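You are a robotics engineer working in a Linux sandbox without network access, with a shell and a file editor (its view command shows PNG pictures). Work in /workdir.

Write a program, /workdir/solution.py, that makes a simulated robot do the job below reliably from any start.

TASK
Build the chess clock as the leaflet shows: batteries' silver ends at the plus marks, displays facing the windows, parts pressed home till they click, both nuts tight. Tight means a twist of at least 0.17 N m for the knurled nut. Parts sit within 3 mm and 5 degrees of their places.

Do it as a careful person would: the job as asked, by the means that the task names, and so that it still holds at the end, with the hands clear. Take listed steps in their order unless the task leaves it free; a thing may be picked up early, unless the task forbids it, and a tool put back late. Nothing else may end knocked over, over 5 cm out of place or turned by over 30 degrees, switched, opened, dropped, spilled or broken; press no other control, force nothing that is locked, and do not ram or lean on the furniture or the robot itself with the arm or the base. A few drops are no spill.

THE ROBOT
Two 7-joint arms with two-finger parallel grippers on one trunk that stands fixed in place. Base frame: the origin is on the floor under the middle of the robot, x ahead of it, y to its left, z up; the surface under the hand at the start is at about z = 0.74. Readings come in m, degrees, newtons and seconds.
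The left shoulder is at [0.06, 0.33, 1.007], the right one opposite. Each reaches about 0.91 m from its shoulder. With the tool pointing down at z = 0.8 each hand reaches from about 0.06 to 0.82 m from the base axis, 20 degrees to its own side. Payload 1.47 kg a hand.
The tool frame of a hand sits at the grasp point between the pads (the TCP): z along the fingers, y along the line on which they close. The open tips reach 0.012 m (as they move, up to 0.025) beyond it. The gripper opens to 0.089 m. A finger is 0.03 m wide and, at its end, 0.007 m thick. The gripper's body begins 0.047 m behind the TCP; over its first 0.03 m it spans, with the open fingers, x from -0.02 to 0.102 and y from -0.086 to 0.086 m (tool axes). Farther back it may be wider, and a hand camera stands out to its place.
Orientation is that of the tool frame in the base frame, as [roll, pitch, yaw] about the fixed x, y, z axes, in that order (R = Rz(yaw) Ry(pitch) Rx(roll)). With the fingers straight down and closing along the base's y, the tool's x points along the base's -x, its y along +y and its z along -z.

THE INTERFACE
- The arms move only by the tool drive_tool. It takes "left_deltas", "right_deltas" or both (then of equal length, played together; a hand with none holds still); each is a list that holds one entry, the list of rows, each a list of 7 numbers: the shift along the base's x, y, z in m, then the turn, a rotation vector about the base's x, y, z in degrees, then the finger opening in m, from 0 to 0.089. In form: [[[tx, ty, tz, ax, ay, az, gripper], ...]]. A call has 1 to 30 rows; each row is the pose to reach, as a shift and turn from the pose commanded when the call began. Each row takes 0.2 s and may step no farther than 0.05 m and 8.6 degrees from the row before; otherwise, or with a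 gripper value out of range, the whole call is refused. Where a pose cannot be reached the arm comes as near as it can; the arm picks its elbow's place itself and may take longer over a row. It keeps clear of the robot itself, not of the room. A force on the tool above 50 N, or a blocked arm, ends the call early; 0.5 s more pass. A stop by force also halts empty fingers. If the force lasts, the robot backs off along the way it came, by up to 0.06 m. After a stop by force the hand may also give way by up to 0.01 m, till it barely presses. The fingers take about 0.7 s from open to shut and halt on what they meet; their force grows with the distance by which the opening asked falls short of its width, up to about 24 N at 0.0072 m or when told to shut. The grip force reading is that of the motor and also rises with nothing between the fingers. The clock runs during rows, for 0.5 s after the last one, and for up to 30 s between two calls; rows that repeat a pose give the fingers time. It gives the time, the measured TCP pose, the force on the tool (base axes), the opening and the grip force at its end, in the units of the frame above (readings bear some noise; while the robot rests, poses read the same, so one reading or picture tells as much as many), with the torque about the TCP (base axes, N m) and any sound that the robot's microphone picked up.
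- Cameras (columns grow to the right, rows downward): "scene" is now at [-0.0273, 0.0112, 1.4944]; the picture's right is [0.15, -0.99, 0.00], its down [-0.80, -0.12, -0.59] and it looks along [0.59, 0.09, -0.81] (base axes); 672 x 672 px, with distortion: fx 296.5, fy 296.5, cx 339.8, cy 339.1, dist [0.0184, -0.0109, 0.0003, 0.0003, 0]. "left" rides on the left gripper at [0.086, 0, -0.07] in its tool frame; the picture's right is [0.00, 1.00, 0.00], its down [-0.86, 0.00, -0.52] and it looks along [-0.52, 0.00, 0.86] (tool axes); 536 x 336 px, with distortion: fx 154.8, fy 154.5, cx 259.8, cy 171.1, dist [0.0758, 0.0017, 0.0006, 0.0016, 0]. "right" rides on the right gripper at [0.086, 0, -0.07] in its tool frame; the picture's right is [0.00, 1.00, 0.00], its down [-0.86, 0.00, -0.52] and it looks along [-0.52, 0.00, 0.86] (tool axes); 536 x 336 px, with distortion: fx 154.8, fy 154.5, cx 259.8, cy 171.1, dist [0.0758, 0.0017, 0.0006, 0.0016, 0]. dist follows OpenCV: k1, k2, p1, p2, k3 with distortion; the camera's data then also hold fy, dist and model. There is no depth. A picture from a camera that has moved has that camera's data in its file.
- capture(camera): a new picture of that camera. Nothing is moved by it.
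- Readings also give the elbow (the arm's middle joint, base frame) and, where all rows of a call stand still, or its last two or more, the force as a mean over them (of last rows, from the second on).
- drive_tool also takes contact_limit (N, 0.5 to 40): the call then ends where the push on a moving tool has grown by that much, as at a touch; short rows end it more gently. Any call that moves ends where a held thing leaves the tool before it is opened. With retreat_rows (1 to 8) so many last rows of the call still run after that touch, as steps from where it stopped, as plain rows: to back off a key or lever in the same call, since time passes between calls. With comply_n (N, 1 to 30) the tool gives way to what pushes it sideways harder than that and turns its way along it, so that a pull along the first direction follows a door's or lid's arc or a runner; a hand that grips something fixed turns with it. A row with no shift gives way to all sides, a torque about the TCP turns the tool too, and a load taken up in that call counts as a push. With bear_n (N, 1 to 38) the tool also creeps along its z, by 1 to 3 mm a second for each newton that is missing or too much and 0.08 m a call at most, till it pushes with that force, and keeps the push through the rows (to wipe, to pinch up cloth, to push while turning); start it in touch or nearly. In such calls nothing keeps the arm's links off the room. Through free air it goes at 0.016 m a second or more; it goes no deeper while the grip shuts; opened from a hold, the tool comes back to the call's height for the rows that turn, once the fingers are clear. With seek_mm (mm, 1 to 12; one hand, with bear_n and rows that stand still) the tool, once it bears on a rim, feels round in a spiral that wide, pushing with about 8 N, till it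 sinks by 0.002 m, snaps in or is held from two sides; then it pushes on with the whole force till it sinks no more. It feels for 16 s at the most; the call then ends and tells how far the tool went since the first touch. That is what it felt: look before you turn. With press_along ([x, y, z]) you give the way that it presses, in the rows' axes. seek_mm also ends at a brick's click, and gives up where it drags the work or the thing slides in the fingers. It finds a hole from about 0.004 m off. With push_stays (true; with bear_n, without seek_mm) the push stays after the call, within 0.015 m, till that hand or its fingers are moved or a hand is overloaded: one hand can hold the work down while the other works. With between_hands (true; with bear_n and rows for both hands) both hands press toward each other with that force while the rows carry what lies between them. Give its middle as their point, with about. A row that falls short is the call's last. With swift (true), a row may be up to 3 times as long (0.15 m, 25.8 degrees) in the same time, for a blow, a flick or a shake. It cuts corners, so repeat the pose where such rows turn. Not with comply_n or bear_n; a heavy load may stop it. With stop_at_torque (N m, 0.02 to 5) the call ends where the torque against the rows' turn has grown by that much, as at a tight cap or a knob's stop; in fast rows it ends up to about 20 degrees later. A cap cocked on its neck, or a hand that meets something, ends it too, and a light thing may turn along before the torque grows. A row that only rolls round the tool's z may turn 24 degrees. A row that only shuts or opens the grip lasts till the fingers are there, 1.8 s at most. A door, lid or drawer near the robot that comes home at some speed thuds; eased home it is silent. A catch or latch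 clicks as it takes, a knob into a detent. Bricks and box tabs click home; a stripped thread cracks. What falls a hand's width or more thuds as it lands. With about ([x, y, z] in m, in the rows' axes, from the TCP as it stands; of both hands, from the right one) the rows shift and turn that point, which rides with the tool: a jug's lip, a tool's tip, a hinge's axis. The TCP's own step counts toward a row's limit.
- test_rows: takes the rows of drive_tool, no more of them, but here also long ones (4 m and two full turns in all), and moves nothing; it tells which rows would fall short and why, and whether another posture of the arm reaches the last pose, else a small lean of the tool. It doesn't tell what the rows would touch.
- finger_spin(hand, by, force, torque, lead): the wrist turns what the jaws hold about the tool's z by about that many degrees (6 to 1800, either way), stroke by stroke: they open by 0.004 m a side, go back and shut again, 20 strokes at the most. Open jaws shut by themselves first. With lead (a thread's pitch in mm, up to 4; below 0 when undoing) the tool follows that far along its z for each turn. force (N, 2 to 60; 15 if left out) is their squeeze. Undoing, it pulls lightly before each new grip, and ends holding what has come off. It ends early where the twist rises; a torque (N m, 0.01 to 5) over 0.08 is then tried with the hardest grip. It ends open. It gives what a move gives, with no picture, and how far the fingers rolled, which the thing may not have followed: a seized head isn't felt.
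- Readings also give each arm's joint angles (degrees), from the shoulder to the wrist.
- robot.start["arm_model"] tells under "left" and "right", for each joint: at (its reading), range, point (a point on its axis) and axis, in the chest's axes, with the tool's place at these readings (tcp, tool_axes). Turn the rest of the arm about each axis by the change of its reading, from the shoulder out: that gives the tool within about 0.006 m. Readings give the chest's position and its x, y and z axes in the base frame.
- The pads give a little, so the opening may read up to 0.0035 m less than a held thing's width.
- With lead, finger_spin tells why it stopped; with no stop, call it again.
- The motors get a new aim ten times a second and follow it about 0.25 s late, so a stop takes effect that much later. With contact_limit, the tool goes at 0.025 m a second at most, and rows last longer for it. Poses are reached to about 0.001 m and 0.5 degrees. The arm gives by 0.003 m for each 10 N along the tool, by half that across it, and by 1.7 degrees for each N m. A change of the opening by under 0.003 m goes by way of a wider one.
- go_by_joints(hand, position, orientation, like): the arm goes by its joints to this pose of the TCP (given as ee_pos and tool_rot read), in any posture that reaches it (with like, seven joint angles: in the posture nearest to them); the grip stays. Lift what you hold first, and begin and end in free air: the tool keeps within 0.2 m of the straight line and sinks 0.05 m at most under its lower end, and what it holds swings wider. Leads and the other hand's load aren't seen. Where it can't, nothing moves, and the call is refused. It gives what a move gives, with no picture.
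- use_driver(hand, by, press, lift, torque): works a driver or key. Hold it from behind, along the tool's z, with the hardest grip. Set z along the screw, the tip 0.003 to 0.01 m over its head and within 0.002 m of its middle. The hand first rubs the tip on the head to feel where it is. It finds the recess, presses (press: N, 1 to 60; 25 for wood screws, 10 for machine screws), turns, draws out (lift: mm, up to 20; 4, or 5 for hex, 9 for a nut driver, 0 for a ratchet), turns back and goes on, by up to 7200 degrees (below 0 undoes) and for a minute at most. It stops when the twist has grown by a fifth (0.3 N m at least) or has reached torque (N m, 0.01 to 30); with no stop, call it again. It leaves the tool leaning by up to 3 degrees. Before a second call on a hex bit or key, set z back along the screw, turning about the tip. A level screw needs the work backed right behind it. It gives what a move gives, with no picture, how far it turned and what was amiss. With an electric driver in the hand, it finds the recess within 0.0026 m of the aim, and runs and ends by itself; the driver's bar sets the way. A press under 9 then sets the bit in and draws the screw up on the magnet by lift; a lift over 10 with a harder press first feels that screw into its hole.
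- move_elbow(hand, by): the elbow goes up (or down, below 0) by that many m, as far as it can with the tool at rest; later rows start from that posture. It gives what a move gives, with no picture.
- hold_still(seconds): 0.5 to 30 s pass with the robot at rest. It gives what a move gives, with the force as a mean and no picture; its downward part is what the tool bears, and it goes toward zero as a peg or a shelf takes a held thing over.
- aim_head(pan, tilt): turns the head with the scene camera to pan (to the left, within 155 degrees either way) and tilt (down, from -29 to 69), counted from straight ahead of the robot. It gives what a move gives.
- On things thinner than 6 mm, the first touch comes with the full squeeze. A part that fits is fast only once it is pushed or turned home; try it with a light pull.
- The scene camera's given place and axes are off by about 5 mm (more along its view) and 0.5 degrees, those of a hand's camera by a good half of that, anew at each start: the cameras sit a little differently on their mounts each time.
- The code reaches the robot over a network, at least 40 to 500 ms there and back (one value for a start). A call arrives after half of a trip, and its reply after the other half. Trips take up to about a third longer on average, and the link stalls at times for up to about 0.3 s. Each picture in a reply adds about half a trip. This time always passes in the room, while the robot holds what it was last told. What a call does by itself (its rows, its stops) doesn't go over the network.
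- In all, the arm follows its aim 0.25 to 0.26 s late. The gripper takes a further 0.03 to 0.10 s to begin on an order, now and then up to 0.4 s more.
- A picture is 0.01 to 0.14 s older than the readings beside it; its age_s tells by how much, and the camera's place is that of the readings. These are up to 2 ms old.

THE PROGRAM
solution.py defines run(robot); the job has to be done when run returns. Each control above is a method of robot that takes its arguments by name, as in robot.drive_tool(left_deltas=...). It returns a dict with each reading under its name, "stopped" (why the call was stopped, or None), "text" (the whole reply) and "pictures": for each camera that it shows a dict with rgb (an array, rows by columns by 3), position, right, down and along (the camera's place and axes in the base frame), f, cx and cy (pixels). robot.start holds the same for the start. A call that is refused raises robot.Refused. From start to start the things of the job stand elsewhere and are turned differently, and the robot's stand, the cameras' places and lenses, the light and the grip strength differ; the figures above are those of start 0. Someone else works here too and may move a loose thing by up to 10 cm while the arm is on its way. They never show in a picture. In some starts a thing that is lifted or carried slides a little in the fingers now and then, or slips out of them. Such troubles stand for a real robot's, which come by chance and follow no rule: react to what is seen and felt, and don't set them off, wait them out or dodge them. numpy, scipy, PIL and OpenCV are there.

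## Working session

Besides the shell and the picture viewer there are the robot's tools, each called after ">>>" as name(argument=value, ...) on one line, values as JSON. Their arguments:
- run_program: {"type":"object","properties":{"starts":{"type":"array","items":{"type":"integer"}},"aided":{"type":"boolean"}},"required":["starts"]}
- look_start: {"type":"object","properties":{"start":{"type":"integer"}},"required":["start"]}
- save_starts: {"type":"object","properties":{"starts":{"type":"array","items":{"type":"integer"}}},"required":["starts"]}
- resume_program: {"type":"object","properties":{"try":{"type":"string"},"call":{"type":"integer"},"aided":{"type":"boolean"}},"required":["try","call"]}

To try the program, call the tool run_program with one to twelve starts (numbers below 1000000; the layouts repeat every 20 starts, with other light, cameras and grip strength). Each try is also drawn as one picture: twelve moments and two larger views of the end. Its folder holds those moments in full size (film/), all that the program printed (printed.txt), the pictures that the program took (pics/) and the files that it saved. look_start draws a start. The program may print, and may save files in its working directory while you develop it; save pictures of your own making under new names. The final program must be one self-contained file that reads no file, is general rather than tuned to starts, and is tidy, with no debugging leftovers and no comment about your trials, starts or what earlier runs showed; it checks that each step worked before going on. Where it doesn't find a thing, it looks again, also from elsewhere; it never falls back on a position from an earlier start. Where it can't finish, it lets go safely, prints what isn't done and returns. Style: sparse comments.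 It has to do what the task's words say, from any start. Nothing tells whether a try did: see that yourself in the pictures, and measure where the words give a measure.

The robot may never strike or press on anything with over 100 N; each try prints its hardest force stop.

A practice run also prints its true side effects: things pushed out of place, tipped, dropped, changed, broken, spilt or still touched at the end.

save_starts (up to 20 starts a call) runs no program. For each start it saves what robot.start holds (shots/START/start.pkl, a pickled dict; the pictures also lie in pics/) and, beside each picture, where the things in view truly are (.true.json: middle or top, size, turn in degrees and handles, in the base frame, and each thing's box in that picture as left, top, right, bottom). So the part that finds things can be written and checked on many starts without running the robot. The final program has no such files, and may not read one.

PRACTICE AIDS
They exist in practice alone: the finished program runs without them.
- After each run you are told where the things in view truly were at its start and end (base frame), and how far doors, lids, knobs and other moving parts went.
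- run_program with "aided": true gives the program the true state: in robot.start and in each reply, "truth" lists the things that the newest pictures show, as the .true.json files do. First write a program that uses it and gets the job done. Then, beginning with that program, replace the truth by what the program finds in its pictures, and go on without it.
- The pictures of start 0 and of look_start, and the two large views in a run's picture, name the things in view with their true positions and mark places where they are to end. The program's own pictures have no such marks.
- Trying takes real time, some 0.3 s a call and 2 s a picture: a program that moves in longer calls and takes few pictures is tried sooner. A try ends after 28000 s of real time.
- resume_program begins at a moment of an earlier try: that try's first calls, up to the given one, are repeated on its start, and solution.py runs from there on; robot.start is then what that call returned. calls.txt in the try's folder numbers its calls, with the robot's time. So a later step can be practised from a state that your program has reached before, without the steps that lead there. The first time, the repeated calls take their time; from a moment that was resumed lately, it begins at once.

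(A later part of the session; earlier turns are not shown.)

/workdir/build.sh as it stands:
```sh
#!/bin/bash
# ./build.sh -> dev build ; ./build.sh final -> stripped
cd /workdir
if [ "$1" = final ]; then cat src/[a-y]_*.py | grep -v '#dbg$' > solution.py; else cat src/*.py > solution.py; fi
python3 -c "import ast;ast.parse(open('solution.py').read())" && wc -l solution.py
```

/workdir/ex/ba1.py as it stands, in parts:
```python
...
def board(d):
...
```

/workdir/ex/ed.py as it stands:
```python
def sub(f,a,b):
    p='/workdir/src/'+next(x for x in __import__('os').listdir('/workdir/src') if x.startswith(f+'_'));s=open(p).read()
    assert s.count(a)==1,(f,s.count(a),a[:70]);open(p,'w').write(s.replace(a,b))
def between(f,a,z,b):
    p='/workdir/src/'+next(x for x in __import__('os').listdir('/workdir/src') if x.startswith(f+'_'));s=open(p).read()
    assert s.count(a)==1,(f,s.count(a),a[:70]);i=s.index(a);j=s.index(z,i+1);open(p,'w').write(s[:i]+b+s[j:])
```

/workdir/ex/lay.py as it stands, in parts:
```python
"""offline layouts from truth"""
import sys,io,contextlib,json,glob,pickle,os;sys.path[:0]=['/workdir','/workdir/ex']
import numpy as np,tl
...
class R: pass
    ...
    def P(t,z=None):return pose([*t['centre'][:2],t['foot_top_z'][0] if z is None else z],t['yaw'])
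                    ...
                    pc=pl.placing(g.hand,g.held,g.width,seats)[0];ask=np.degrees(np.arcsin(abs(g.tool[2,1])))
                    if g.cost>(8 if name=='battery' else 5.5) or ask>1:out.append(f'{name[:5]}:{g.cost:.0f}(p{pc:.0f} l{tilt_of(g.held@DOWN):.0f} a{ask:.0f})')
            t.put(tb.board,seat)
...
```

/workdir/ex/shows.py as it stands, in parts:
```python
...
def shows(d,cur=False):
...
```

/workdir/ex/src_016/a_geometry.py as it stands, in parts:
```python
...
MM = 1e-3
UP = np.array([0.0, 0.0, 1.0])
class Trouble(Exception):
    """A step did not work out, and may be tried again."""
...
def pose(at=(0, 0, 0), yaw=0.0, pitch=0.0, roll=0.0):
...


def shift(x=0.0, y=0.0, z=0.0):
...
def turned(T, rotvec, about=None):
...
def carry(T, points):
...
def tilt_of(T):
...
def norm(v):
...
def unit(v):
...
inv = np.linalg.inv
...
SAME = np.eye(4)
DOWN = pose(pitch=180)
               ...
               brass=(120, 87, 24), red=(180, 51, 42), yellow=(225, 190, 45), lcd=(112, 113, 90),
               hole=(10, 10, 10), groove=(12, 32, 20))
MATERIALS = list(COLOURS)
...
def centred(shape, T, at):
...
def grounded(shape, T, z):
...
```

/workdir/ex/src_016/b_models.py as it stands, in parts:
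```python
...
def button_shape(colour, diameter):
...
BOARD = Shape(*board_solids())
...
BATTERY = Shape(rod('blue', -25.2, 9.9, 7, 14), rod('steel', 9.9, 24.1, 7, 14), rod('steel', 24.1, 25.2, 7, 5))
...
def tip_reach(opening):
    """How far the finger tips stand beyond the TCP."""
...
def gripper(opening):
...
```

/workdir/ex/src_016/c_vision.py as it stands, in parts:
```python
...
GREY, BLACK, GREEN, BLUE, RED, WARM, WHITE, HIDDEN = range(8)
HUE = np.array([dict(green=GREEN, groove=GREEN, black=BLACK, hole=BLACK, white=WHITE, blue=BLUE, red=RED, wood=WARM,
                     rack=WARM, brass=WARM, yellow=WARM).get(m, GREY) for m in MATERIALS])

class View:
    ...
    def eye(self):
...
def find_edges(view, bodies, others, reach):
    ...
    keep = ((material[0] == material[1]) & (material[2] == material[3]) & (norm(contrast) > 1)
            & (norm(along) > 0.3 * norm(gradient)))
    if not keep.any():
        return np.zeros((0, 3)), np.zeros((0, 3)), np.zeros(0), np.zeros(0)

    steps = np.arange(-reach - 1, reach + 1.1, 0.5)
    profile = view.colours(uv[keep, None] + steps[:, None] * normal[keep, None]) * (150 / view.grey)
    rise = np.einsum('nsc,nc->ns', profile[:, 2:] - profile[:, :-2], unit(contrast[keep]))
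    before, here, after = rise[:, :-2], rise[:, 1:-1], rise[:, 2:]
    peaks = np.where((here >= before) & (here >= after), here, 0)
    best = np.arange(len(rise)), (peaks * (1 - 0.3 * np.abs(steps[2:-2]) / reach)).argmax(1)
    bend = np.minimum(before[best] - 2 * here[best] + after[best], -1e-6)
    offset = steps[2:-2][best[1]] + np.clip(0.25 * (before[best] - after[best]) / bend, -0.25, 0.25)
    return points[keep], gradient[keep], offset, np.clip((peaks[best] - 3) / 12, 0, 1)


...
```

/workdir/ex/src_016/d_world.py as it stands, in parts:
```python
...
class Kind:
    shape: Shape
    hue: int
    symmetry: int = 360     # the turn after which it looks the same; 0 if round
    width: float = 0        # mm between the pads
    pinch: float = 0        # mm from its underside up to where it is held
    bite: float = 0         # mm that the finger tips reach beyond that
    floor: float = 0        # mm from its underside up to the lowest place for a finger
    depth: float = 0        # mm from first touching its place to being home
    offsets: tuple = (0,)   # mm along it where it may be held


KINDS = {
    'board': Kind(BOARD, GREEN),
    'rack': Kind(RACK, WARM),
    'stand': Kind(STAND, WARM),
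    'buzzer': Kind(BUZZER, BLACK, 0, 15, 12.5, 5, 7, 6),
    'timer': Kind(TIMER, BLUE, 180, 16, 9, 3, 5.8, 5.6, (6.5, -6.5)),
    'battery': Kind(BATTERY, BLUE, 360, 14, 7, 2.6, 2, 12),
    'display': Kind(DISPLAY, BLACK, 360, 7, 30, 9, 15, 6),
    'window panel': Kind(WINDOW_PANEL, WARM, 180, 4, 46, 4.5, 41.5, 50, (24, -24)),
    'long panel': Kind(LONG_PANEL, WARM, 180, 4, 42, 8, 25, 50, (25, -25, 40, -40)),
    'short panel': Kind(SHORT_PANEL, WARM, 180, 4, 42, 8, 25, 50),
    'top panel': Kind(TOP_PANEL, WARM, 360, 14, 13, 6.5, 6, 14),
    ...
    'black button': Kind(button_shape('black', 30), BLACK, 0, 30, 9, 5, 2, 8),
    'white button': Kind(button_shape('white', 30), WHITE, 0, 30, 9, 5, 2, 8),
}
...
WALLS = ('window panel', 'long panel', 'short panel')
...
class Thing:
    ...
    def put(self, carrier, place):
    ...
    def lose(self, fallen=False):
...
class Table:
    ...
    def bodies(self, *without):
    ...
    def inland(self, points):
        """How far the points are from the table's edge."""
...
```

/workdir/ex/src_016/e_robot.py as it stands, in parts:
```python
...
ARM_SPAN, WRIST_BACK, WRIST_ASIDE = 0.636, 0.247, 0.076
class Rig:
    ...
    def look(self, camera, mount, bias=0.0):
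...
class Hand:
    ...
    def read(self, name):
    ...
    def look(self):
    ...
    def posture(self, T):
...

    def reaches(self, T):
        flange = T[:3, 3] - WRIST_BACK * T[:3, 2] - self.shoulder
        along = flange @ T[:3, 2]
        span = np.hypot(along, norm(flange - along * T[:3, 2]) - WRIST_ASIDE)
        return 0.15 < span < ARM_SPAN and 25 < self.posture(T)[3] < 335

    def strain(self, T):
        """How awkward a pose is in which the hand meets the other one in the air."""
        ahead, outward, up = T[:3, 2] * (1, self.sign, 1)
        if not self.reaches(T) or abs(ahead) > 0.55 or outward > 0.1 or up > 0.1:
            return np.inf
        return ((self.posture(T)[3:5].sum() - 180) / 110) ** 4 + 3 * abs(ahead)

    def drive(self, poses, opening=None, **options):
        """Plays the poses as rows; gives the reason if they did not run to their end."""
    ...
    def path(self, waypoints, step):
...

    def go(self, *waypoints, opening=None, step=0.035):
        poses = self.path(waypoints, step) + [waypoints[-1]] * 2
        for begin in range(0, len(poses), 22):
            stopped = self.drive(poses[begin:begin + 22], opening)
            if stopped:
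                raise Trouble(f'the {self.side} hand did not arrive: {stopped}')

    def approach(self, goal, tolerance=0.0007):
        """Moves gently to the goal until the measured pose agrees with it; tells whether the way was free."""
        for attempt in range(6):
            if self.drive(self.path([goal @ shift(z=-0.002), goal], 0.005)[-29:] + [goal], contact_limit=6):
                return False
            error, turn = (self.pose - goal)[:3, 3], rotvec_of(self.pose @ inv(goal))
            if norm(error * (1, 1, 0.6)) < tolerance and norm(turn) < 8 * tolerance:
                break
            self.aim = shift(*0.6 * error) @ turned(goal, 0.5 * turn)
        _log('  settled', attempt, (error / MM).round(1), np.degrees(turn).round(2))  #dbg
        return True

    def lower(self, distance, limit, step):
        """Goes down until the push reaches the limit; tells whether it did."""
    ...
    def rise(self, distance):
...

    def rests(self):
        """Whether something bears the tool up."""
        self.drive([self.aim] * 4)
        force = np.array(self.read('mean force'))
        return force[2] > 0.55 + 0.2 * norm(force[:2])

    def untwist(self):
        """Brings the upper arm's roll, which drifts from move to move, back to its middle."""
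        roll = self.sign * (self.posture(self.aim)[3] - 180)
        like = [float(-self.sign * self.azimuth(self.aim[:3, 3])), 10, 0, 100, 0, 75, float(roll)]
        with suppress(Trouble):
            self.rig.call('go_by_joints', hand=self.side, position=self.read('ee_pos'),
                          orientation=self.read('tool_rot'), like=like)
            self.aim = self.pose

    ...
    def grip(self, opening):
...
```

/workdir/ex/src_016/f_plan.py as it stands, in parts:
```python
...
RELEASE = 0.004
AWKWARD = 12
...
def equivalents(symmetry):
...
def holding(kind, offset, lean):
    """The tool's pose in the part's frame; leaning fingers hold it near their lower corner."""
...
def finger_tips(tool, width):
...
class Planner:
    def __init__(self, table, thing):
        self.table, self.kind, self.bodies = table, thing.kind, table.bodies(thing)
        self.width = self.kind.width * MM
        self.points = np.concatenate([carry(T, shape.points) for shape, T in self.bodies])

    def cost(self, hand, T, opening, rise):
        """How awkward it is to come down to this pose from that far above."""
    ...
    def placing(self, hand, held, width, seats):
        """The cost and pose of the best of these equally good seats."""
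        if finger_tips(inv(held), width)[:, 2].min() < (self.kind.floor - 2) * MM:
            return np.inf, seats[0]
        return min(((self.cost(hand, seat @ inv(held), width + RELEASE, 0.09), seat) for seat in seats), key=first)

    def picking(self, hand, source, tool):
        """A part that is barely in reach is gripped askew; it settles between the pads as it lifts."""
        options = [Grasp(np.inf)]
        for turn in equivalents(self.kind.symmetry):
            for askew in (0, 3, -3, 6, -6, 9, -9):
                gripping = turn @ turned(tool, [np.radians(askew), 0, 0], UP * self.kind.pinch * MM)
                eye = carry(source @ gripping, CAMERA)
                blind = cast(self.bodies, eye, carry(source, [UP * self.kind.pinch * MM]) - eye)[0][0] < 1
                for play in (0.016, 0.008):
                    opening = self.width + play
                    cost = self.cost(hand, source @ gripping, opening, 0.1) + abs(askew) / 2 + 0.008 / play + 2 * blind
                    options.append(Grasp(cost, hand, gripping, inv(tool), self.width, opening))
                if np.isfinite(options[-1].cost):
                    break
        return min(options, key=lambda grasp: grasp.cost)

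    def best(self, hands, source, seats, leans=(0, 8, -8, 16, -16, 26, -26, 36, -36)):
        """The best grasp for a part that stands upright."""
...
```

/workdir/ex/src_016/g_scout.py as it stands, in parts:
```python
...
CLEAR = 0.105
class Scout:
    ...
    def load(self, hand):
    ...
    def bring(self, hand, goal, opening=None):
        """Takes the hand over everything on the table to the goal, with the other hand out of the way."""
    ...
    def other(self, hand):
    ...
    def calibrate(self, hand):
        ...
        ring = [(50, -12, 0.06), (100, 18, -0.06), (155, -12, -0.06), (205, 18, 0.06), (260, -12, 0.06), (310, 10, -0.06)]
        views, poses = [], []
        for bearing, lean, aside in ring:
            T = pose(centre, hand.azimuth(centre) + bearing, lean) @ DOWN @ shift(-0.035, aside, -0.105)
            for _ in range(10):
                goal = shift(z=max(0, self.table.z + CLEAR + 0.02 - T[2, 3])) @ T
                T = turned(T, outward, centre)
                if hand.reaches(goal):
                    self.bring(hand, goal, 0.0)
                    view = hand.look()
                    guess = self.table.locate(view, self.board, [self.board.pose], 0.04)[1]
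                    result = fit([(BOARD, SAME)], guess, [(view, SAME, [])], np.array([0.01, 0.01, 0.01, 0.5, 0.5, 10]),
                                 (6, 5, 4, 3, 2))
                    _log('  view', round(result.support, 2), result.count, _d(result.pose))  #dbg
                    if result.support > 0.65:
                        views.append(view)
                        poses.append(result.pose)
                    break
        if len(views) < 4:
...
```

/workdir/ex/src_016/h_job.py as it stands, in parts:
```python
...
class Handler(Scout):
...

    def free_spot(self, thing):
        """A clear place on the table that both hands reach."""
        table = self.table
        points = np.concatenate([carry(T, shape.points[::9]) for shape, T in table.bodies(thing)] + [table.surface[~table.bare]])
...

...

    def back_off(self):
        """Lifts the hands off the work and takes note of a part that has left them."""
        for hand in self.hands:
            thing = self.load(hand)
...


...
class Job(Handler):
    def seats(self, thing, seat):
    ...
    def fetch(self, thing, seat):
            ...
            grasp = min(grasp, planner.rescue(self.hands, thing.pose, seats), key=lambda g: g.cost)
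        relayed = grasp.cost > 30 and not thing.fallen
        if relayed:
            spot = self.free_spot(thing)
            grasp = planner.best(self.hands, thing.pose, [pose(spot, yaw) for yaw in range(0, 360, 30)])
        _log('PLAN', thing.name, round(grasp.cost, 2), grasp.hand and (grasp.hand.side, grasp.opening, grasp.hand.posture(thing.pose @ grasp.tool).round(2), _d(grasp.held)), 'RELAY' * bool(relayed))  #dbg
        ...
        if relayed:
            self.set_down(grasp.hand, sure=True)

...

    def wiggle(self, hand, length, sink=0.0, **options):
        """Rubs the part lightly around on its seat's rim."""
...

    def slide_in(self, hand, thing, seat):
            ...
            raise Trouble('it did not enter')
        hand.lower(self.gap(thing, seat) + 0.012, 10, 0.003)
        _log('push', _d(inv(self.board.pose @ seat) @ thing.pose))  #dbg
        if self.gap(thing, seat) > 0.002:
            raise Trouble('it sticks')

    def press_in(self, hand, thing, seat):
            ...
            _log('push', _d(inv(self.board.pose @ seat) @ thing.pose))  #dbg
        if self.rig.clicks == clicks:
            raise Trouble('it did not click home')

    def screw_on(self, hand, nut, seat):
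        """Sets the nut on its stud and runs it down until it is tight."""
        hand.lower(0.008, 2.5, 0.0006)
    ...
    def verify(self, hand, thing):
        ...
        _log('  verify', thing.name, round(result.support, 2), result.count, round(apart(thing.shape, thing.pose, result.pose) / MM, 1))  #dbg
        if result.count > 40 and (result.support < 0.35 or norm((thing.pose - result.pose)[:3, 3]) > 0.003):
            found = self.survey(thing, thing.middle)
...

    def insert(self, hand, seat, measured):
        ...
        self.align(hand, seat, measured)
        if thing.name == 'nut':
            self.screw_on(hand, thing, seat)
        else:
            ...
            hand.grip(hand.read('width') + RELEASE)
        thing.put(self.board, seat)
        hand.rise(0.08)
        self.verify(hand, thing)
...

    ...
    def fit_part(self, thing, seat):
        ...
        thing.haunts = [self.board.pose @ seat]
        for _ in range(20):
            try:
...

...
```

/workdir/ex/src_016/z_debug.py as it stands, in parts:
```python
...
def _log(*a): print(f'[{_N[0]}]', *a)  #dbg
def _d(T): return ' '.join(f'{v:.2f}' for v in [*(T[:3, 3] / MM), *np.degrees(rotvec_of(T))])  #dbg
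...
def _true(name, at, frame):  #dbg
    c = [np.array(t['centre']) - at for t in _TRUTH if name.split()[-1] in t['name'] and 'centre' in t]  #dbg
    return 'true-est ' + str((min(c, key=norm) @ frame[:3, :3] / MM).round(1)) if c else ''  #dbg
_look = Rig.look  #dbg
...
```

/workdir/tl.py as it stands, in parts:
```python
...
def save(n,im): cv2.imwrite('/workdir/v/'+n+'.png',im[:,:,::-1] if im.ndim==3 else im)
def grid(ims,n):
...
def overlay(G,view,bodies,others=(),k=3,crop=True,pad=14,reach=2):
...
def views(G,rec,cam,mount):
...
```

```bash
cd /workdir && cat > /tmp/e1.py <<'EOF'
import sys;sys.path[:0]=['/workdir/ex']
from ed import *
between('e','    def reaches(self, T):','    def strain','''    def span(self, T):
        flange = T[:3, 3] - WRIST_BACK * T[:3, 2] - self.shoulder
        along = flange @ T[:3, 2]
        return np.hypot(along, norm(flange - along * T[:3, 2]) - WRIST_ASIDE)

    def reaches(self, T):
        return 0.15 < self.span(T) < ARM_SPAN and 25 < self.posture(T)[3] < 335

    def within_reach(self, T):
        """The pose, drawn in toward the shoulder as far as is needed."""
        inward = unit((self.shoulder - T[:3, 3]) * (1, 1, 0))
        for _ in range(4):
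            T = shift(*inward * max(0, self.span(T) - ARM_SPAN - 0.004)) @ T
        return T

''')
between('e','    def go(self,','            error, turn =','''    def play(self, poses, opening=None, **options):
        """Like drive, for any number of poses."""
        calls = (self.drive(poses[begin:begin + 22], opening, **options) for begin in range(0, len(poses), 22))
        return next(filter(None, calls), None)

    def go(self, *waypoints, opening=None, step=0.035):
        waypoints = [self.within_reach(T) for T in waypoints]
        stopped = self.play([self.within_reach(T) for T in self.path(waypoints, step)] + [waypoints[-1]] * 2, opening)
        if stopped:
            raise Trouble(f'the {self.side} hand did not arrive: {stopped}')

    def approach(self, goal, tolerance=0.0007):
        """Moves gently to the goal until the measured pose agrees with it; tells whether the way was free."""
        for attempt in range(6):
            if self.play(self.path([goal @ shift(z=-0.002), goal], 0.005) + [goal], contact_limit=6):
                return False
''')
between('e','    def rests(self):','    def untwist','''    def probe(self, distance):
        """Goes down a little; gives the force with which something then bears the tool up."""
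        self.drive([shift(z=-distance) @ self.aim] * 5)
        force = np.array(self.read('mean force'))
        return force[2] * (force[2] > 0.55 + 0.2 * norm(force[:2]))

    def torque_about(self, point):
        return self.read('ft_torque') + np.cross(self.pose[:3, 3] - point, self.read('mean force'))

''')
sub('d','''    offsets: tuple = (0,)   # mm along it where it may be held
''','''    offsets: tuple = (0,)   # mm along it where it may be held
    short: float = 0        # mm short of home where it stays by itself if let go
''')
sub('d',"360, 14, 7, 2.6, 2, 12)","360, 14, 7, 4, 2, 12, short=4.5)")
sub('d',"50, (24, -24))","50, (24, -24), 20)")
sub('d',"50, (25, -25, 40, -40))","50, (25, -25, 40, -40), 20)")
sub('d',"42, 8, 25, 50),","42, 8, 25, 50, short=20),")
between('f','        if finger_tips(inv(held), width)[:, 2].min() <','    def picking','''        lowest, options = finger_tips(inv(held), width)[:, 2].min() / MM, [(np.inf, seats[0])]
        for short, seat in product({0, self.kind.short}, seats):
            if lowest + short > self.kind.floor - 2:
                tool = shift(z=short * MM) @ seat @ inv(held)
                options.append((short / 3 + self.cost(hand, tool, width + RELEASE, 0.09), seat))
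        return min(options, key=first)

''')
sub('f','''        self.width = self.kind.width * MM
''','''        self.width = self.kind.width * MM
        self.settles = thing.name != 'timer'
''')
sub('f','''"""A part that is barely in reach is gripped askew; it settles between the pads as it lifts."""''','''"""A part that is barely in reach is gripped askew; most parts settle between the pads as they lift."""''')
sub('f','''                    cost = self.cost(hand, source @ gripping, opening, 0.1) + abs(askew) / 2 + 0.008 / play + 2 * blind
''','''                    cost = self.cost(hand, source @ gripping, opening, 0.1) + 0.008 / play + 2 * blind
                    cost += abs(askew) * (0.5 if self.settles else 2)
''')
sub('a',"hole=(10, 10, 10), groove=(12, 32, 20))","hole=(10, 10, 10), groove=(12, 32, 20), ivory=(220, 220, 208))")
sub('c',"white=WHITE, blue=BLUE, red=RED, wood=WARM,\n                     rack=WARM,","white=WHITE, ivory=WHITE, blue=BLUE, red=RED,\n                     wood=WARM, rack=WARM,")
sub('c','''    before, here, after = rise''','''    shaded = (material[1:3, keep] == MATERIALS.index('ivory')).any(0)
    rise[shaded] = np.abs(rise[shaded])
    before, here, after = rise''')
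sub('d',"button_shape('white', 30)","button_shape('ivory', 30)")
sub('g','''                    self.bring(hand, goal, 0.0)
                    views.append(hand.look())
''','''                    self.bring(hand, shift(z=max(0, self.table.z + CLEAR + 0.025 - goal[2, 3])) @ goal, 0.0)
                    if not hand.approach(goal, np.inf):
                        hand.rise(0.02)
                    views.append(hand.look())
''')
between('h','    def free_spot','    def back_off','''    def free_spot(self, thing, hand):
        """A clear place on the table that this hand reaches, and if it can be, the other one too."""
        table = self.table
        points = np.concatenate([carry(T, shape.points[::9]) for shape, T in table.bodies(thing)] + [table.surface[~table.bare]])
        spots = table.surface[table.inland(table.surface) > thing.shape.radius + 0.04][::3]
        spots = spots[np.abs(norm((spots - hand.shoulder)[:, :2]) - 0.48) < 0.19]
        room = np.array([norm(points[:, :2] - spot[:2]).min() for spot in spots]) - thing.shape.radius
        far = norm(spots - self.other(hand).shoulder)
        return spots[np.argmin(np.maximum(far, 0.68) - 6 * np.minimum(room, 0.04))]

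    def set_down(self, hand, seats=(), sure=False):
        """Puts the held part on a free spot, upright if the hold allows it and turned to suit the seats."""
        thing, opening = self.load(hand), hand.read('width') + 0.008
        spot, planner = self.free_spot(thing, hand), Planner(self.table, thing)
        options = []
        for yaw, (penalty, attitude) in product(range(0, 360, 30), ((0, SAME), (3 * AWKWARD, DOWN @ thing.place))):
            rest = grounded(thing.shape, centred(thing.shape, pose(yaw=yaw) @ attitude, spot), self.table.z)
            if seats and thing.kind.symmetry and not penalty:
                penalty = min(planner.best(self.hands, rest, seats, (0, 8, -8)).cost, 2 * AWKWARD)
            options.append((penalty + planner.cost(hand, rest @ inv(thing.place), opening, 0.08), rest))
        rest = min(options, key=first)[1]
        _log('SETDOWN', thing.name, spot, tilt_of(rest), min(options, key=first)[0])  #dbg
        self.bring(hand, shift(z=0.035) @ rest @ inv(thing.place))
        hand.lower(0.038, 2.5, 0.002)
        hand.grip(opening)
        thing.put(None, rest)
        if not sure or tilt_of(rest) > 1:
            thing.lose(fallen=True)
        hand.rise(0.06)

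''')
sub('h','''        relayed = grasp.cost > 30 and not thing.fallen
        if relayed:
            spot = self.free_spot(thing)
''','''        relayed = grasp.cost > AWKWARD and not thing.fallen and thing.name not in WALLS
        if relayed:
            spot = self.free_spot(thing, min(self.hands, key=lambda hand: norm(thing.middle - hand.shoulder)))
''')
sub('h',"self.set_down(grasp.hand, sure=True)","self.set_down(grasp.hand, seats, sure=True)")
between('h','    def wiggle','        hand.lower(self.gap(thing, seat) + 0.012','''    def wiggle(self, hand, length, sink=0.0, drift=0.0, **options):
        """Rubs the part lightly around on its seat's rim; it ends lower by sink and farther along by drift."""
        part, rows = self.load(hand).pose, []
        for t in np.linspace(0, 1, 29)[1:]:
            size = min(1, 5 * t, 5 * (1 - t))
            move = size * np.array([length * np.sin(7 * np.pi * t), 0.0013 * np.sin(9 * np.pi * t), 0])
            move += np.sqrt(t) * np.array([drift, 0, -sink])
            rows.append(part @ pose(move, 0.4 * size * np.sin(4 * np.pi * t)) @ inv(part) @ hand.aim)
        hand.drive(rows, **options)

    def slide_in(self, hand, thing, seat):
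        """Feels a panel into its grooves or over its studs, and pushes it down."""
        wall, rubs = thing.name in WALLS, 0
        while (force := hand.probe(0.0012)) or self.gap(thing, seat) > (thing.kind.depth - 3) * MM:
            if force and rubs == 4:
                raise Trouble('it did not enter')
            if force:
                rubs += 1
                free_end = np.clip(hand.torque_about(thing.pose[:3, 3]) @ thing.pose[:3, 1] / 0.1, -1, 1)
                _log('  rests', _d(inv(self.board.pose @ seat) @ thing.pose), hand.read('mean force'), round(free_end, 1))  #dbg
                self.wiggle(hand, 0.0016 if wall else 0.0013, (5.5 - force) * 0.0003, wall * free_end * 0.0008)
''')
sub('h','''        if self.gap(thing, seat) > 0.002:
            raise Trouble('it sticks')
''','''        if self.gap(thing, seat) > (thing.kind.short + 2) * MM:
            raise Trouble('it sticks')
        hand.grip(hand.read('width') + RELEASE)

    def lay_in(self, hand, battery, seat):
        """Dips the flat end into the holder, draws it to its contact, lays the battery down and presses it home."""
        clicks, home = self.rig.clicks, self.board.pose @ seat
        way = [home @ shift(along * MM, 0, gap * MM) @ turned(SAME, [0, -np.radians(dip), 0], BATTERY.middle)
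               for along, gap, dip in ((1.2, 17, 8), (1.2, 10.5, 8), (-1.5, 10.5, 8), (-1.8, 6, 0))]
        hand.go(*(T @ inv(battery.place) for T in way), step=0.0015)
        _log('  laid', _d(inv(home) @ battery.pose), hand.read('mean force'), hand.read('ft_torque'))  #dbg
        hand.lower(0.003, 3, 0.0008)
        _log('  laid', _d(inv(home) @ battery.pose), hand.read('ft_force'))  #dbg
        hand.grip(hand.read('width') + RELEASE)
        battery.put(None, battery.pose)
        hand.rise(0.025)
        if _TRUTH: _v = hand.look(); _log('  lies', _true('battery', carry(home, BATTERY.middle), home))  #dbg
        tip = carry(hand.aim, [np.clip(-0.09 * hand.aim[2, 0], -0.015, 0.015), 0, tip_reach(0)])
        hand.grip(0.0)
        hand.approach(shift(*battery.middle + 0.012 * UP - tip) @ hand.aim, np.inf)
        hand.lower(0.018, 18, 0.001)
        _log('  pressed', (carry(inv(home) @ hand.pose, [0, 0, tip_reach(0)]) / MM).round(1))  #dbg
        if self.rig.clicks == clicks:
            battery.lose(fallen=True)
            raise Trouble('it did not click home')
''')
sub('h','''        if self.rig.clicks == clicks:
            raise Trouble('it did not click home')

    def screw_on''','''        if self.rig.clicks == clicks:
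            raise Trouble('it did not click home')
        hand.grip(hand.read('width') + RELEASE)

    def screw_on''')
between('h',"        if thing.name == 'nut':\n            self.screw_on","        thing.put(self.board, seat)\n        hand.rise",'''        method = {'nut': self.screw_on, 'battery': self.lay_in, 'panel': self.slide_in}
        method.get(thing.name.split()[-1], self.press_in)(hand, thing, seat)
''')
sub('h',"result.support < 0.35 or","result.support < 0.3 or")
sub('h',"for _ in range(20):","for _ in range(30):")
EOF
python3 /tmp/e1.py && ./build.sh && export OMP_NUM_THREADS=1 && (python3 ex/lay.py 0 1 2 3 4 5 6 7 8 9 > /tmp/a.txt 2>&1 & python3 ex/lay.py 10 11 12 13 14 15 16 17 18 19 > /tmp/b.txt 2>&1; wait); cat /tmp/a.txt /tmp/b.txt | grep -v "s $"; python3 --version; cat ex/shows.py
```

```text
1815 solution.py
2 [0.64 0.05] 8s top p:inf nut:6(p0 l0 a9)
5 [ 0.64 -0.1 ] 8s batte:23(p20 l8 a0) batte:27(p23 l16 a0) nut:inf
6 [0.64 0.05] 8s long :6(p0 l0 a6)
7 [ 0.58 -0.05] 10s batte:20(p19 l0 a0) batte:10(p4 l26 a0) batte:28(p20 l26 a3)
8 [ 0.54 -0.05] 9s batte:9(p4 l16 a0)
9 [0.64 0.05] 8s top p:inf black:7(p0 l36 a0)
10 [0.54 0.05] 10s batte:9(p4 l16 a0) red b:9(p0 l36 a0)
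11 [ 0.48 -0.05] 10s batte:8(p4 l16 a0) batte:24(p6 l36 a0)
12 [0.64 0.  ] 9s timer:23(p2 l26 a6) long :7(p0 l0 a9) nut:inf
13 [0.64 0.05] 9s long :6(p0 l0 a6) top p:8(p1 l16 a6)
19 [ 0.64 -0.05] 6s batte:20(p19 l0 a0) batte:28(p20 l26 a0) batte:11(p4 l16 a6) nut:inf
Python 3.13.15
"""python3 ex/shows.py RUNDIR tagregex from to [cols] [size]: overlays saved by _show"""
import sys,re,pickle;sys.path[:0]=['/workdir']
import tl,cv2,numpy as np
def shows(d,cur=False):
    G={'__name__':'__main__'};exec(tl.src() if cur else open(d+'/solution.py').read(),G);rec=tl.record(d);f=open(d+'/shows.pkl','rb');out=[]
    B=lambda l:[(G['KINDS'][n].shape,T) for n,T in l]
    try:
        while True:
            n,vn,tag,given,mount,rob,b,o=pickle.load(f)
            v=G['View'](list(rec[vn][2]['pictures'].values())[0],mount,[(G['gripper'](w),T) for w,T in rob]);v.given=given
            out.append((n,tag,v,B(b),B(o),[x[0] for x in b]))
    except EOFError:pass
    return G,out
if __name__=='__main__':
    a=sys.argv;ims=[];S=int(a[6]) if len(a)>6 else 380
    for d in a[1].split(','):
      G,out=shows(d)
      for n,tag,v,b,o,names in out:
        if re.search(a[2],tag+':'+names[0]) and int(a[3])<=n<=int(a[4]):
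            sz=max(tl.overlay(G,v,b,o,k=1).shape[:2]);im=tl.overlay(G,v,b,o,k=max(2,min(8,S//sz)))
            if max(im.shape)>S:im=cv2.resize(im,None,fx=S/max(im.shape),fy=S/max(im.shape),interpolation=cv2.INTER_AREA)
            im=im.copy();cv2.putText(im,f'{n} {tag}',(2,14),0,.5,(255,255,0),1);ims.append(im)
    tl.save('a',tl.grid(ims,int(a[5]) if len(a)>5 else 4))
```

```bash
cd /workdir && python3 - <<'EOF'
import sys;sys.path[:0]=['/workdir/ex']
from ed import *
sub('d',"360, 14, 7, 4, 2, 12, short=4.5)","360, 14, 7, 4, 2, 12, (8, -8), 4.5)")
EOF
export OMP_NUM_THREADS=1; sed -i "s/(8 if name=='battery' else 5.5)/(5.5 if name=='battery' else 6.5)/" ex/lay.py;  (python3 ex/lay.py 0 1 2 3 4 5 6 7 8 9 > /tmp/a.txt 2>&1 & python3 ex/lay.py 10 11 12 13 14 15 16 17 18 19 > /tmp/b.txt 2>&1; wait); cat /tmp/a.txt /tmp/b.txt | grep -v "s $"
cat > ex/t_white.py <<'EOF'
import sys;sys.path[:0]=['/workdir','/workdir/ex']
import shows,glob,numpy as np,tl,cv2
ims=[]
for d in sorted(glob.glob('keep/016/*')):
    if 'hold white' not in open(d+'/log.txt').read():continue
    G,out=shows.shows(d,True);r=[]
    for n,tag,v,b,o,names in out:
        if names[0]=='white button' and tag in('hold','shown'):
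            f=G['fit']([(b[0][0],np.eye(4))],b[0][1],[(v,np.eye(4),o)],np.array([.001,.001,.0004,.1,.1,.1]));r.append(f'{n}{tag[0]}:{f.support:.2f}/{f.count}')
            im=tl.overlay(G,v,[(b[0][0],f.pose)],o,k=4);im=cv2.resize(im,(200,200));ims.append(im)
    print(d[-2:],*r)
tl.save('a',tl.grid(ims[:24],8))
EOF
python3 ex/t_white.py; grep -h "hold white" keep/016/*/log.txt | awk '{printf "%s%s ",$1,$5}'
```

```text
0 [0.48 0.1 ] 10s batte:6(p4 l8 a0) batte:6(p4 l8 a0) batte:6(p4 l0 a0) batte:6(p4 l0 a0)
1 [ 0.48 -0.1 ] 11s batte:6(p4 l8 a0) batte:6(p4 l8 a0) batte:6(p4 l0 a0) batte:6(p5 l0 a0)
2 [0.64 0.05] 8s batte:6(p4 l8 a0) batte:6(p4 l8 a0) batte:6(p4 l0 a0) batte:6(p4 l0 a0) top p:inf nut:6(p0 l0 a9)
3 [0.54 0.05] 9s batte:6(p4 l8 a0) batte:6(p4 l8 a0) batte:6(p4 l0 a0) batte:6(p4 l0 a0)
4 [0.54 0.1 ] 13s batte:6(p4 l8 a0) batte:6(p4 l8 a0) batte:6(p5 l0 a0)
5 [ 0.64 -0.1 ] 6s batte:15(p10 l8 a6) batte:7(p4 l8 a0) batte:8(p4 l16 a0) batte:25(p20 l16 a0) nut:inf
6 [0.64 0.05] 9s batte:6(p4 l8 a0) batte:6(p4 l8 a0) batte:6(p4 l0 a0) batte:6(p5 l0 a0) long :6(p0 l0 a6)
7 [ 0.58 -0.05] 12s batte:7(p4 l8 a0) batte:8(p4 l8 a0) batte:9(p3 l26 a0) batte:19(p12 l26 a3)
8 [ 0.54 -0.05] 10s batte:6(p4 l8 a0) batte:6(p4 l8 a0) batte:6(p4 l0 a0) batte:7(p4 l0 a0)
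9 [0.64 0.05] 12s batte:6(p4 l8 a0) batte:6(p4 l8 a0) batte:6(p4 l0 a0) batte:6(p5 l0 a0) top p:inf black:7(p0 l36 a0)
10 [0.54 0.05] 15s batte:6(p4 l8 a0) batte:6(p4 l8 a0) batte:7(p4 l0 a0) batte:6(p4 l0 a0) red b:9(p0 l36 a0)
11 [ 0.48 -0.05] 13s batte:6(p4 l8 a0) batte:7(p4 l8 a0) batte:6(p4 l0 a0) batte:18(p12 l26 a0)
12 [0.64 0.  ] 10s timer:23(p2 l26 a6) batte:6(p4 l8 a0) batte:6(p4 l8 a0) batte:6(p4 l8 a0) batte:6(p4 l8 a0) long :7(p0 l0 a9) nut:inf
13 [0.64 0.05] 9s batte:6(p4 l8 a0) batte:6(p4 l8 a0) batte:6(p4 l0 a0) batte:6(p4 l0 a0) long :6(p0 l0 a6) top p:8(p1 l16 a6)
14 [0.54 0.  ] 8s batte:6(p4 l8 a0) batte:6(p4 l8 a0) batte:6(p4 l0 a0) batte:6(p4 l0 a0)
15 [ 0.48 -0.05] 10s batte:6(p4 l8 a0) batte:6(p4 l8 a0) batte:6(p4 l0 a0) batte:6(p4 l0 a0)
16 [0.58 0.05] 10s batte:6(p4 l8 a0) batte:6(p4 l8 a0) batte:6(p4 l0 a0) batte:6(p5 l0 a0)
17 [ 0.58 -0.05] 9s batte:6(p4 l8 a0) batte:6(p4 l8 a0) batte:6(p5 l0 a0) batte:6(p4 l0 a0)
18 [ 0.54 -0.1 ] 12s batte:6(p4 l8 a0) batte:6(p4 l8 a0) batte:6(p4 l0 a0) batte:6(p4 l0 a0)
19 [ 0.64 -0.05] 7s batte:6(p4 l8 a0) batte:12(p9 l8 a0) batte:19(p12 l26 a0) batte:8(p4 l16 a0) nut:inf
11 262h:0.62/143 287h:0.33/137 297s:0.61/138 297s:0.46/147 305h:0.33/109 310h:0.56/140 318s:0.43/115 318s:0.42/131 326h:0.28/125 331h:0.29/117 353h:0.70/74 357s:0.74/53 357s:0.87/143 365h:0.75/142 372s:0.75/155 372s:0.76/157 380h:0.65/142 386h:0.73/143 394s:0.84/136 394s:0.70/125 402h:0.62/145
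13 410h:0.67/138 412h:0.63/134 414h:0.64/124 421s:0.87/143 421s:0.78/144 428h:0.65/137
16 513h:0.80/125 546h:0.77/142 550h:0.74/111 551h:0.73/108 558s:0.66/108 558s:0.58/112 586h:0.68/145 588h:0.66/134 590h:0.74/143 598s:0.86/152 598s:0.55/125 606h:0.66/137
t2 404h:0.63/140 406h:0.64/141 408h:0.71/147 418s:0.77/145 418s:0.85/134 424h:0.69/143
t7 610h:0.64/145 612h:0.67/139
t8 430h:0.72/148 432h:0.42/123
[262]0.64 [287]0.31 [305]0.19 [310]0.3 [326]0.25 [331]0.21 [353]0.62 [365]0.11 [380]0.37 [386]0.37 [402]0.45 [410]0.52 [412]0.37 [414]0.39 [428]0.43 [513]0.63 [546]0.7 [550]0.33 [551]0.3 [586]0.55 [588]0.27 [590]0.31 [606]0.44 [404]0.54 [406]0.36 [408]0.37 [424]0.43 [610]0.65 [612]0.46 [430]0.46 [432]0.49 
```

View /workdir/v/a.png

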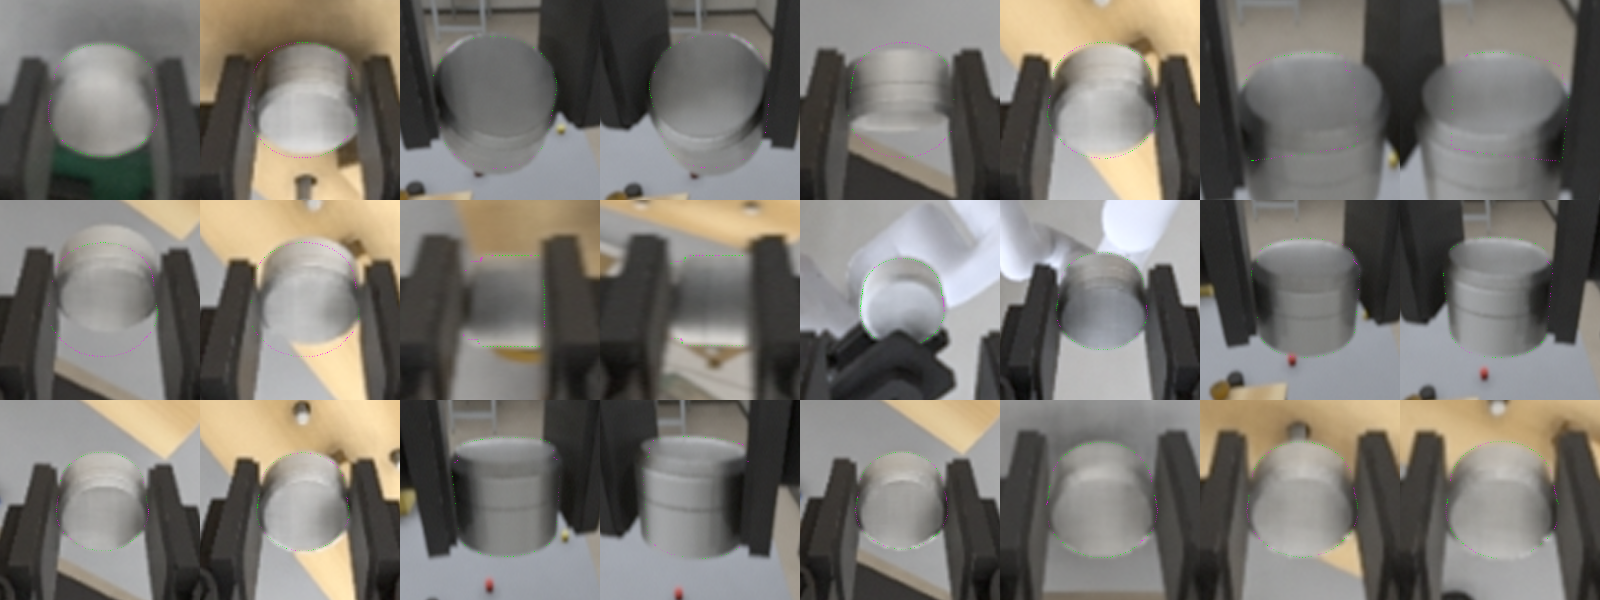

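```bash
cd /workdir && cat > /tmp/t.py <<'EOF'
import sys;sys.path[:0]=['/workdir','/workdir/ex']
from lay import *
for y in (42,-42):
  seat=pose(np.array([27.5,y,12+4.5])*MM,-90)
  for turn in equivalents(180):
    for off in (0,8,-8):
      for lean in (0,8,-8):
        T=seat@turn@holding(KINDS['battery'],off,lean);g=gripper(.018);P=BOARD.points;p=carry(inv(T),P)
        q=np.abs(p[:,None]-g.centre)-g.half;d=norm(np.maximum(q,0))+np.minimum(q.max(2),0);i,j=np.unravel_index(d.argmin(),d.shape)
        print(y,'cam',round(T[1,0]),'off',off,'lean',lean,round(d.min()/MM,1),(P[i]/MM).round(0),j,end=' | ')
      print()
EOF
python3 /tmp/t.py
```

```text
42 cam 1 off 0 lean 0 -2.7 [ 3. 52. 74.] 10 | 42 cam 1 off 0 lean 8 -2.7 [ 3. 52. 74.] 10 | 42 cam 1 off 0 lean -8 -2.7 [ 3. 52. 74.] 10 | 
42 cam 1 off 8 lean 0 0.2 [ 2. 49. 74.] 10 | 42 cam 1 off 8 lean 8 -0.1 [ 5. 47. 29.] 9 | 42 cam 1 off 8 lean -8 0.1 [ 2. 49. 74.] 10 | 
42 cam 1 off -8 lean 0 -2.7 [ 3. 52. 74.] 10 | 42 cam 1 off -8 lean 8 -2.7 [ 3. 52. 74.] 10 | 42 cam 1 off -8 lean -8 -2.7 [ 3. 52. 74.] 10 | 
42 cam -1 off 0 lean 0 -2.7 [ 3. 52. 74.] 5 | 42 cam -1 off 0 lean 8 -2.7 [ 3. 52. 74.] 5 | 42 cam -1 off 0 lean -8 -2.7 [ 3. 52. 74.] 5 | 
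42 cam -1 off 8 lean 0 -2.7 [ 3. 52. 74.] 5 | 42 cam -1 off 8 lean 8 -2.7 [ 3. 52. 74.] 5 | 42 cam -1 off 8 lean -8 -2.7 [ 3. 52. 74.] 5 | 
42 cam -1 off -8 lean 0 0.2 [ 2. 49. 74.] 5 | 42 cam -1 off -8 lean 8 0.1 [ 2. 49. 74.] 5 | 42 cam -1 off -8 lean -8 -0.1 [ 5. 47. 29.] 4 | 
-42 cam 1 off 0 lean 0 -2.7 [  3. -52.  74.] 10 | -42 cam 1 off 0 lean 8 -2.7 [  3. -52.  74.] 10 | -42 cam 1 off 0 lean -8 -2.7 [  3. -52.  74.] 10 | 
-42 cam 1 off 8 lean 0 -2.7 [  3. -52.  74.] 10 | -42 cam 1 off 8 lean 8 -2.7 [  3. -52.  74.] 10 | -42 cam 1 off 8 lean -8 -2.7 [  3. -52.  74.] 10 | 
-42 cam 1 off -8 lean 0 0.2 [  2. -49.  74.] 10 | -42 cam 1 off -8 lean 8 0.1 [  2. -49.  74.] 10 | -42 cam 1 off -8 lean -8 -0.1 [  5. -47.  29.] 9 | 
-42 cam -1 off 0 lean 0 -2.7 [  3. -52.  74.] 5 | -42 cam -1 off 0 lean 8 -2.7 [  3. -52.  74.] 5 | -42 cam -1 off 0 lean -8 -2.7 [  3. -52.  74.] 5 | 
-42 cam -1 off 8 lean 0 0.2 [  2. -49.  74.] 5 | -42 cam -1 off 8 lean 8 -0.1 [  5. -47.  29.] 4 | -42 cam -1 off 8 lean -8 0.1 [  2. -49.  74.] 5 | 
-42 cam -1 off -8 lean 0 -2.7 [  3. -52.  74.] 5 | -42 cam -1 off -8 lean 8 -2.7 [  3. -52.  74.] 5 | -42 cam -1 off -8 lean -8 -2.7 [  3. -52.  74.] 5 | 
```

```bash
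cd /workdir && python3 - <<'EOF'
import sys;sys.path[:0]=['/workdir/ex']
from ed import *
sub('d',"(8, -8), 4.5)","(11, -11), 4.5)")
EOF
export OMP_NUM_THREADS=1; (python3 ex/lay.py 0 5 7 8 > /tmp/a.txt 2>&1 & python3 ex/lay.py 10 11 12 19 > /tmp/b.txt 2>&1; wait); cat /tmp/a.txt /tmp/b.txt; grep -H "shown" keep/016/*/log.txt | sed 's/keep.016.016_start//; s/.log.txt//; s/  */ /g; s/true-est//' | awk '{print}' | cut -c1-110 | awk '$3<0.7' | head -60
```

```text
0 [0.48 0.1 ] 10s batte:10(p8 l8 a0) batte:10(p8 l8 a0)
5 [ 0.64 -0.1 ] 8s batte:18(p12 l8 a6) batte:11(p8 l8 a0) batte:7(p3 l8 a3) batte:22(p18 l16 a0) nut:inf
7 [ 0.58 -0.05] 12s batte:11(p8 l8 a0) batte:13(p8 l8 a0) batte:10(p3 l16 a0) batte:23(p16 l26 a3)
8 [ 0.54 -0.05] 8s batte:10(p8 l8 a0) batte:10(p8 l8 a0) batte:6(p4 l0 a0)
10 [0.54 0.05] 14s batte:10(p8 l8 a0) batte:11(p8 l8 a0) batte:7(p4 l0 a0) red b:9(p0 l36 a0)
11 [ 0.48 -0.05] 14s batte:11(p8 l8 a0) batte:11(p8 l8 a0) batte:12(p4 l36 a0)
12 [0.64 0.  ] 9s timer:23(p2 l26 a6) batte:11(p8 l8 a0) batte:10(p8 l8 a0) batte:6(p3 l8 a0) batte:6(p3 l8 a0) long :7(p0 l0 a9) nut:inf
19 [ 0.64 -0.05] 7s batte:11(p8 l8 a0) batte:14(p11 l8 a0) batte:22(p16 l26 a0) batte:7(p3 l16 a0) nut:inf
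1:[528] shown 0.64 212 1.09 0.63 0.44 -0.00 -0.57 0.03  [-0.2 -0.4 -0.2]
1:[545] shown 0.68 212 1.10 0.20 0.29 -0.00 -0.25 0.06  [-0.1 -0.1 -0. ]
11:[297] shown 0.29 275 -4.11 -0.62 -0.32 -0.06 14.15 0.03  [-2.8 0.8 0.5]
11:[318] shown 0.37 227 -18.43 -0.47 -6.14 0.00 -26.96 -0.00  [-23.1 0. -5.2]
11:[357] shown 0.54 216 0.50 0.30 0.06 0.00 -0.03 0.00  [-0.5 1. 1.5]
11:[372] shown 0.45 288 0.48 -0.33 -0.48 1.00 -1.89 -0.01  [ 0.6 -0.3 0.3]
11:[394] shown 0.44 258 -1.47 -0.60 1.14 4.45 -5.28 -0.12  [-2.5 -0.5 -1.3]
12:[123] shown 0.48 276 -1.17 1.65 0.49 0.37 -0.92 0.16  [-0.3 -1.3 0.6]
12:[143] shown 0.49 291 1.44 0.35 0.65 0.26 -1.16 0.05  [ 1.6 -1.4 0.8]
13:[421] shown 0.51 273 1.05 -0.64 -0.26 0.14 -0.68 0.00  [-0. 0.2 -0.6]
16:[558] shown 0.67 294 -3.73 0.10 1.03 -0.24 -21.40 -0.04  [-6.7 0.2 0.2]
16:[598] shown 0.28 273 -0.75 1.33 1.02 -0.03 -0.64 0.00  [-2.8 -1. -0.3]
2:[418] shown 0.66 277 0.16 0.06 -0.14 -0.16 -2.51 0.01  [ 0.2 -0.5 0.5]
4:[164] shown 0.4 119 0.28 -0.55 3.57 -4.37 -5.00 61.59  [ 4.5 0. -2.6]
4:[177] shown 0.56 108 -1.03 1.42 0.18 -7.12 2.28 64.38  [ 6.7 -0.6 -5. ]
4:[225] shown 0.46 119 5.42 -0.58 -2.03 -1.47 8.46 64.84  [-3.2 0. 5.7]
4:[265] shown 0.66 99 -3.37 0.81 1.65 4.21 -5.30 39.92  [ 5. 0.7 -3. ]
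4:[303] shown 0.48 124 -0.53 0.80 -0.57 2.25 -7.69 66.84  [ 3.3 0.3 -0.6]
4:[429] shown 0.61 176 0.87 0.84 -0.27 0.00 0.26 0.07  [-1.4 1. 0. ]
4:[733] shown 0.4 122 1.88 0.94 -0.50 0.00 0.71 0.11  [-1.4 1.2 -0.8]
5:[397] shown 0.37 260 -0.78 -3.60 -2.88 -8.22 -0.00 -0.06  [-113.2 -160.8 220. ]
5:[414] shown 0.38 253 -0.67 0.55 -2.40 -1.64 0.08 0.01  [-114.6 -160.7 218.8]
5:[425] shown 0.4 281 -0.10 1.28 -2.41 -1.13 0.02 -0.17  [-114. -161.3 218.2]
5:[439] shown 0.4 321 -0.26 1.75 -1.89 -0.26 0.02 -0.13  [-114.9 -161. 218.1]
5:[452] shown 0.37 262 -0.96 -3.97 -2.58 -9.25 0.04 -0.01  [-113.8 -160.5 220.1]
5:[463] shown 0.4 287 -0.07 1.80 -1.93 -0.79 -0.01 -0.12  [-114.8 -161.1 217.9]
5:[474] shown 0.4 287 0.04 -0.10 -0.54 -0.74 -0.01 -0.24  [-115.8 -161. 219.2]
5:[485] shown 0.4 260 -0.48 -2.22 0.05 -2.88 0.09 -0.18  [-116.4 -161.3 219.9]
5:[496] shown 0.37 263 -0.60 -5.65 0.15 -8.85 0.03 -0.09  [-116.8 -161.6 220.8]
5:[507] shown 0.42 264 -0.44 -5.89 0.28 -9.21 0.06 -0.08  [-116.8 -161.6 220.7]
5:[519] shown 0.28 263 -0.28 -4.00 2.58 -10.48 -0.02 -0.13  [-186.8 -163.3 164.3]
5:[532] shown 0.3 240 -0.55 -4.09 2.67 -10.85 -0.02 -0.17  [-186.6 -162.9 164.5]
5:[542] shown 0.3 269 0.38 3.49 2.64 0.57 -0.04 0.21  [-182.2 -162.9 163. ]
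5:[552] shown 0.28 246 -0.48 1.96 0.88 -0.48 -0.02 0.32  [-175.5 -161.3 165.9]
5:[562] shown 0.38 266 -0.83 0.83 2.15 -2.12 -0.02 0.29  [-171.1 -160.4 167.2]
5:[572] shown 0.37 254 -1.10 -6.22 5.55 -14.50 -0.16 0.15  [-170. -158.9 170.1]
5:[583] shown 0.28 260 -0.13 3.09 -1.77 -5.10 -0.02 0.09  [-162.1 -160.1 166.4]
5:[637] shown 0.39 157 -0.65 -0.07 0.68 0.00 0.37 0.22  [-0.2 -0.2 0.5]
5:[650] shown 0.26 282 -1.94 1.14 0.48 0.16 0.15 0.04  [-0.5 0.3 -0.2]
5:[670] shown 0.26 283 -1.94 1.06 -3.36 0.16 0.06 0.06  [-0.3 1.2 2.9]
5:[699] shown 0.23 281 -7.95 0.10 -3.29 -0.10 8.13 0.13  [-0.5 -0.3 1.2]
7:[183] shown 0.61 125 0.16 0.08 -0.07 0.00 -0.17 -0.12  [ 0.3 1.1 -0.7]
7:[235] shown 0.37 147 -1.35 1.10 1.21 0.00 5.72 -0.00  [-0.9 -0.9 -0.8]
7:[252] shown 0.33 141 -1.39 0.76 1.73 -0.01 6.40 -0.08  [-0.7 -0.1 -1.6]
7:[300] shown 0.46 171 -0.79 1.20 0.69 -0.07 7.35 -0.10  [-0.5 -0.5 -0.9]
7:[344] shown 0.43 145 -1.04 0.87 0.61 -0.06 5.68 -0.08  [-0.8 0. -0.8]
8:[489] shown 0.41 118 -10.50 -0.74 19.24 -0.05 -15.21 -0.01  [-11.9 0.5 -4.7]
9:[289] shown 0.68 492 9.55 -0.62 7.12 -0.10 -13.44 0.46  [-0.7 0.8 0.5]
```

```bash
cd /workdir && cat > /tmp/t.py <<'EOF'
import sys;sys.path[:0]=['/workdir','/workdir/ex']
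import shows,numpy as np,tl,cv2
ims=[]
G,out=shows.shows('keep/016/016_start11',True);G2,out2=shows.shows('keep/016/016_start12',True)
sel=[x for x in out if x[1]=='shown' and x[0] in(357,372)][:3]+[x for x in out2 if x[1]=='shown' and x[0]==208][:1]
for n,tag,v,b,o,names in sel:
    k=2;im=cv2.resize(v.image,None,fx=k,fy=k,interpolation=cv2.INTER_CUBIC);im=(255*(np.clip(im,0,255)/255)**.55).astype(np.uint8)
    ims.append(im[:460,200:880])
tl.save('a',tl.grid(ims,2))
EOF
python3 /tmp/t.py
```

```text
(no output)
```

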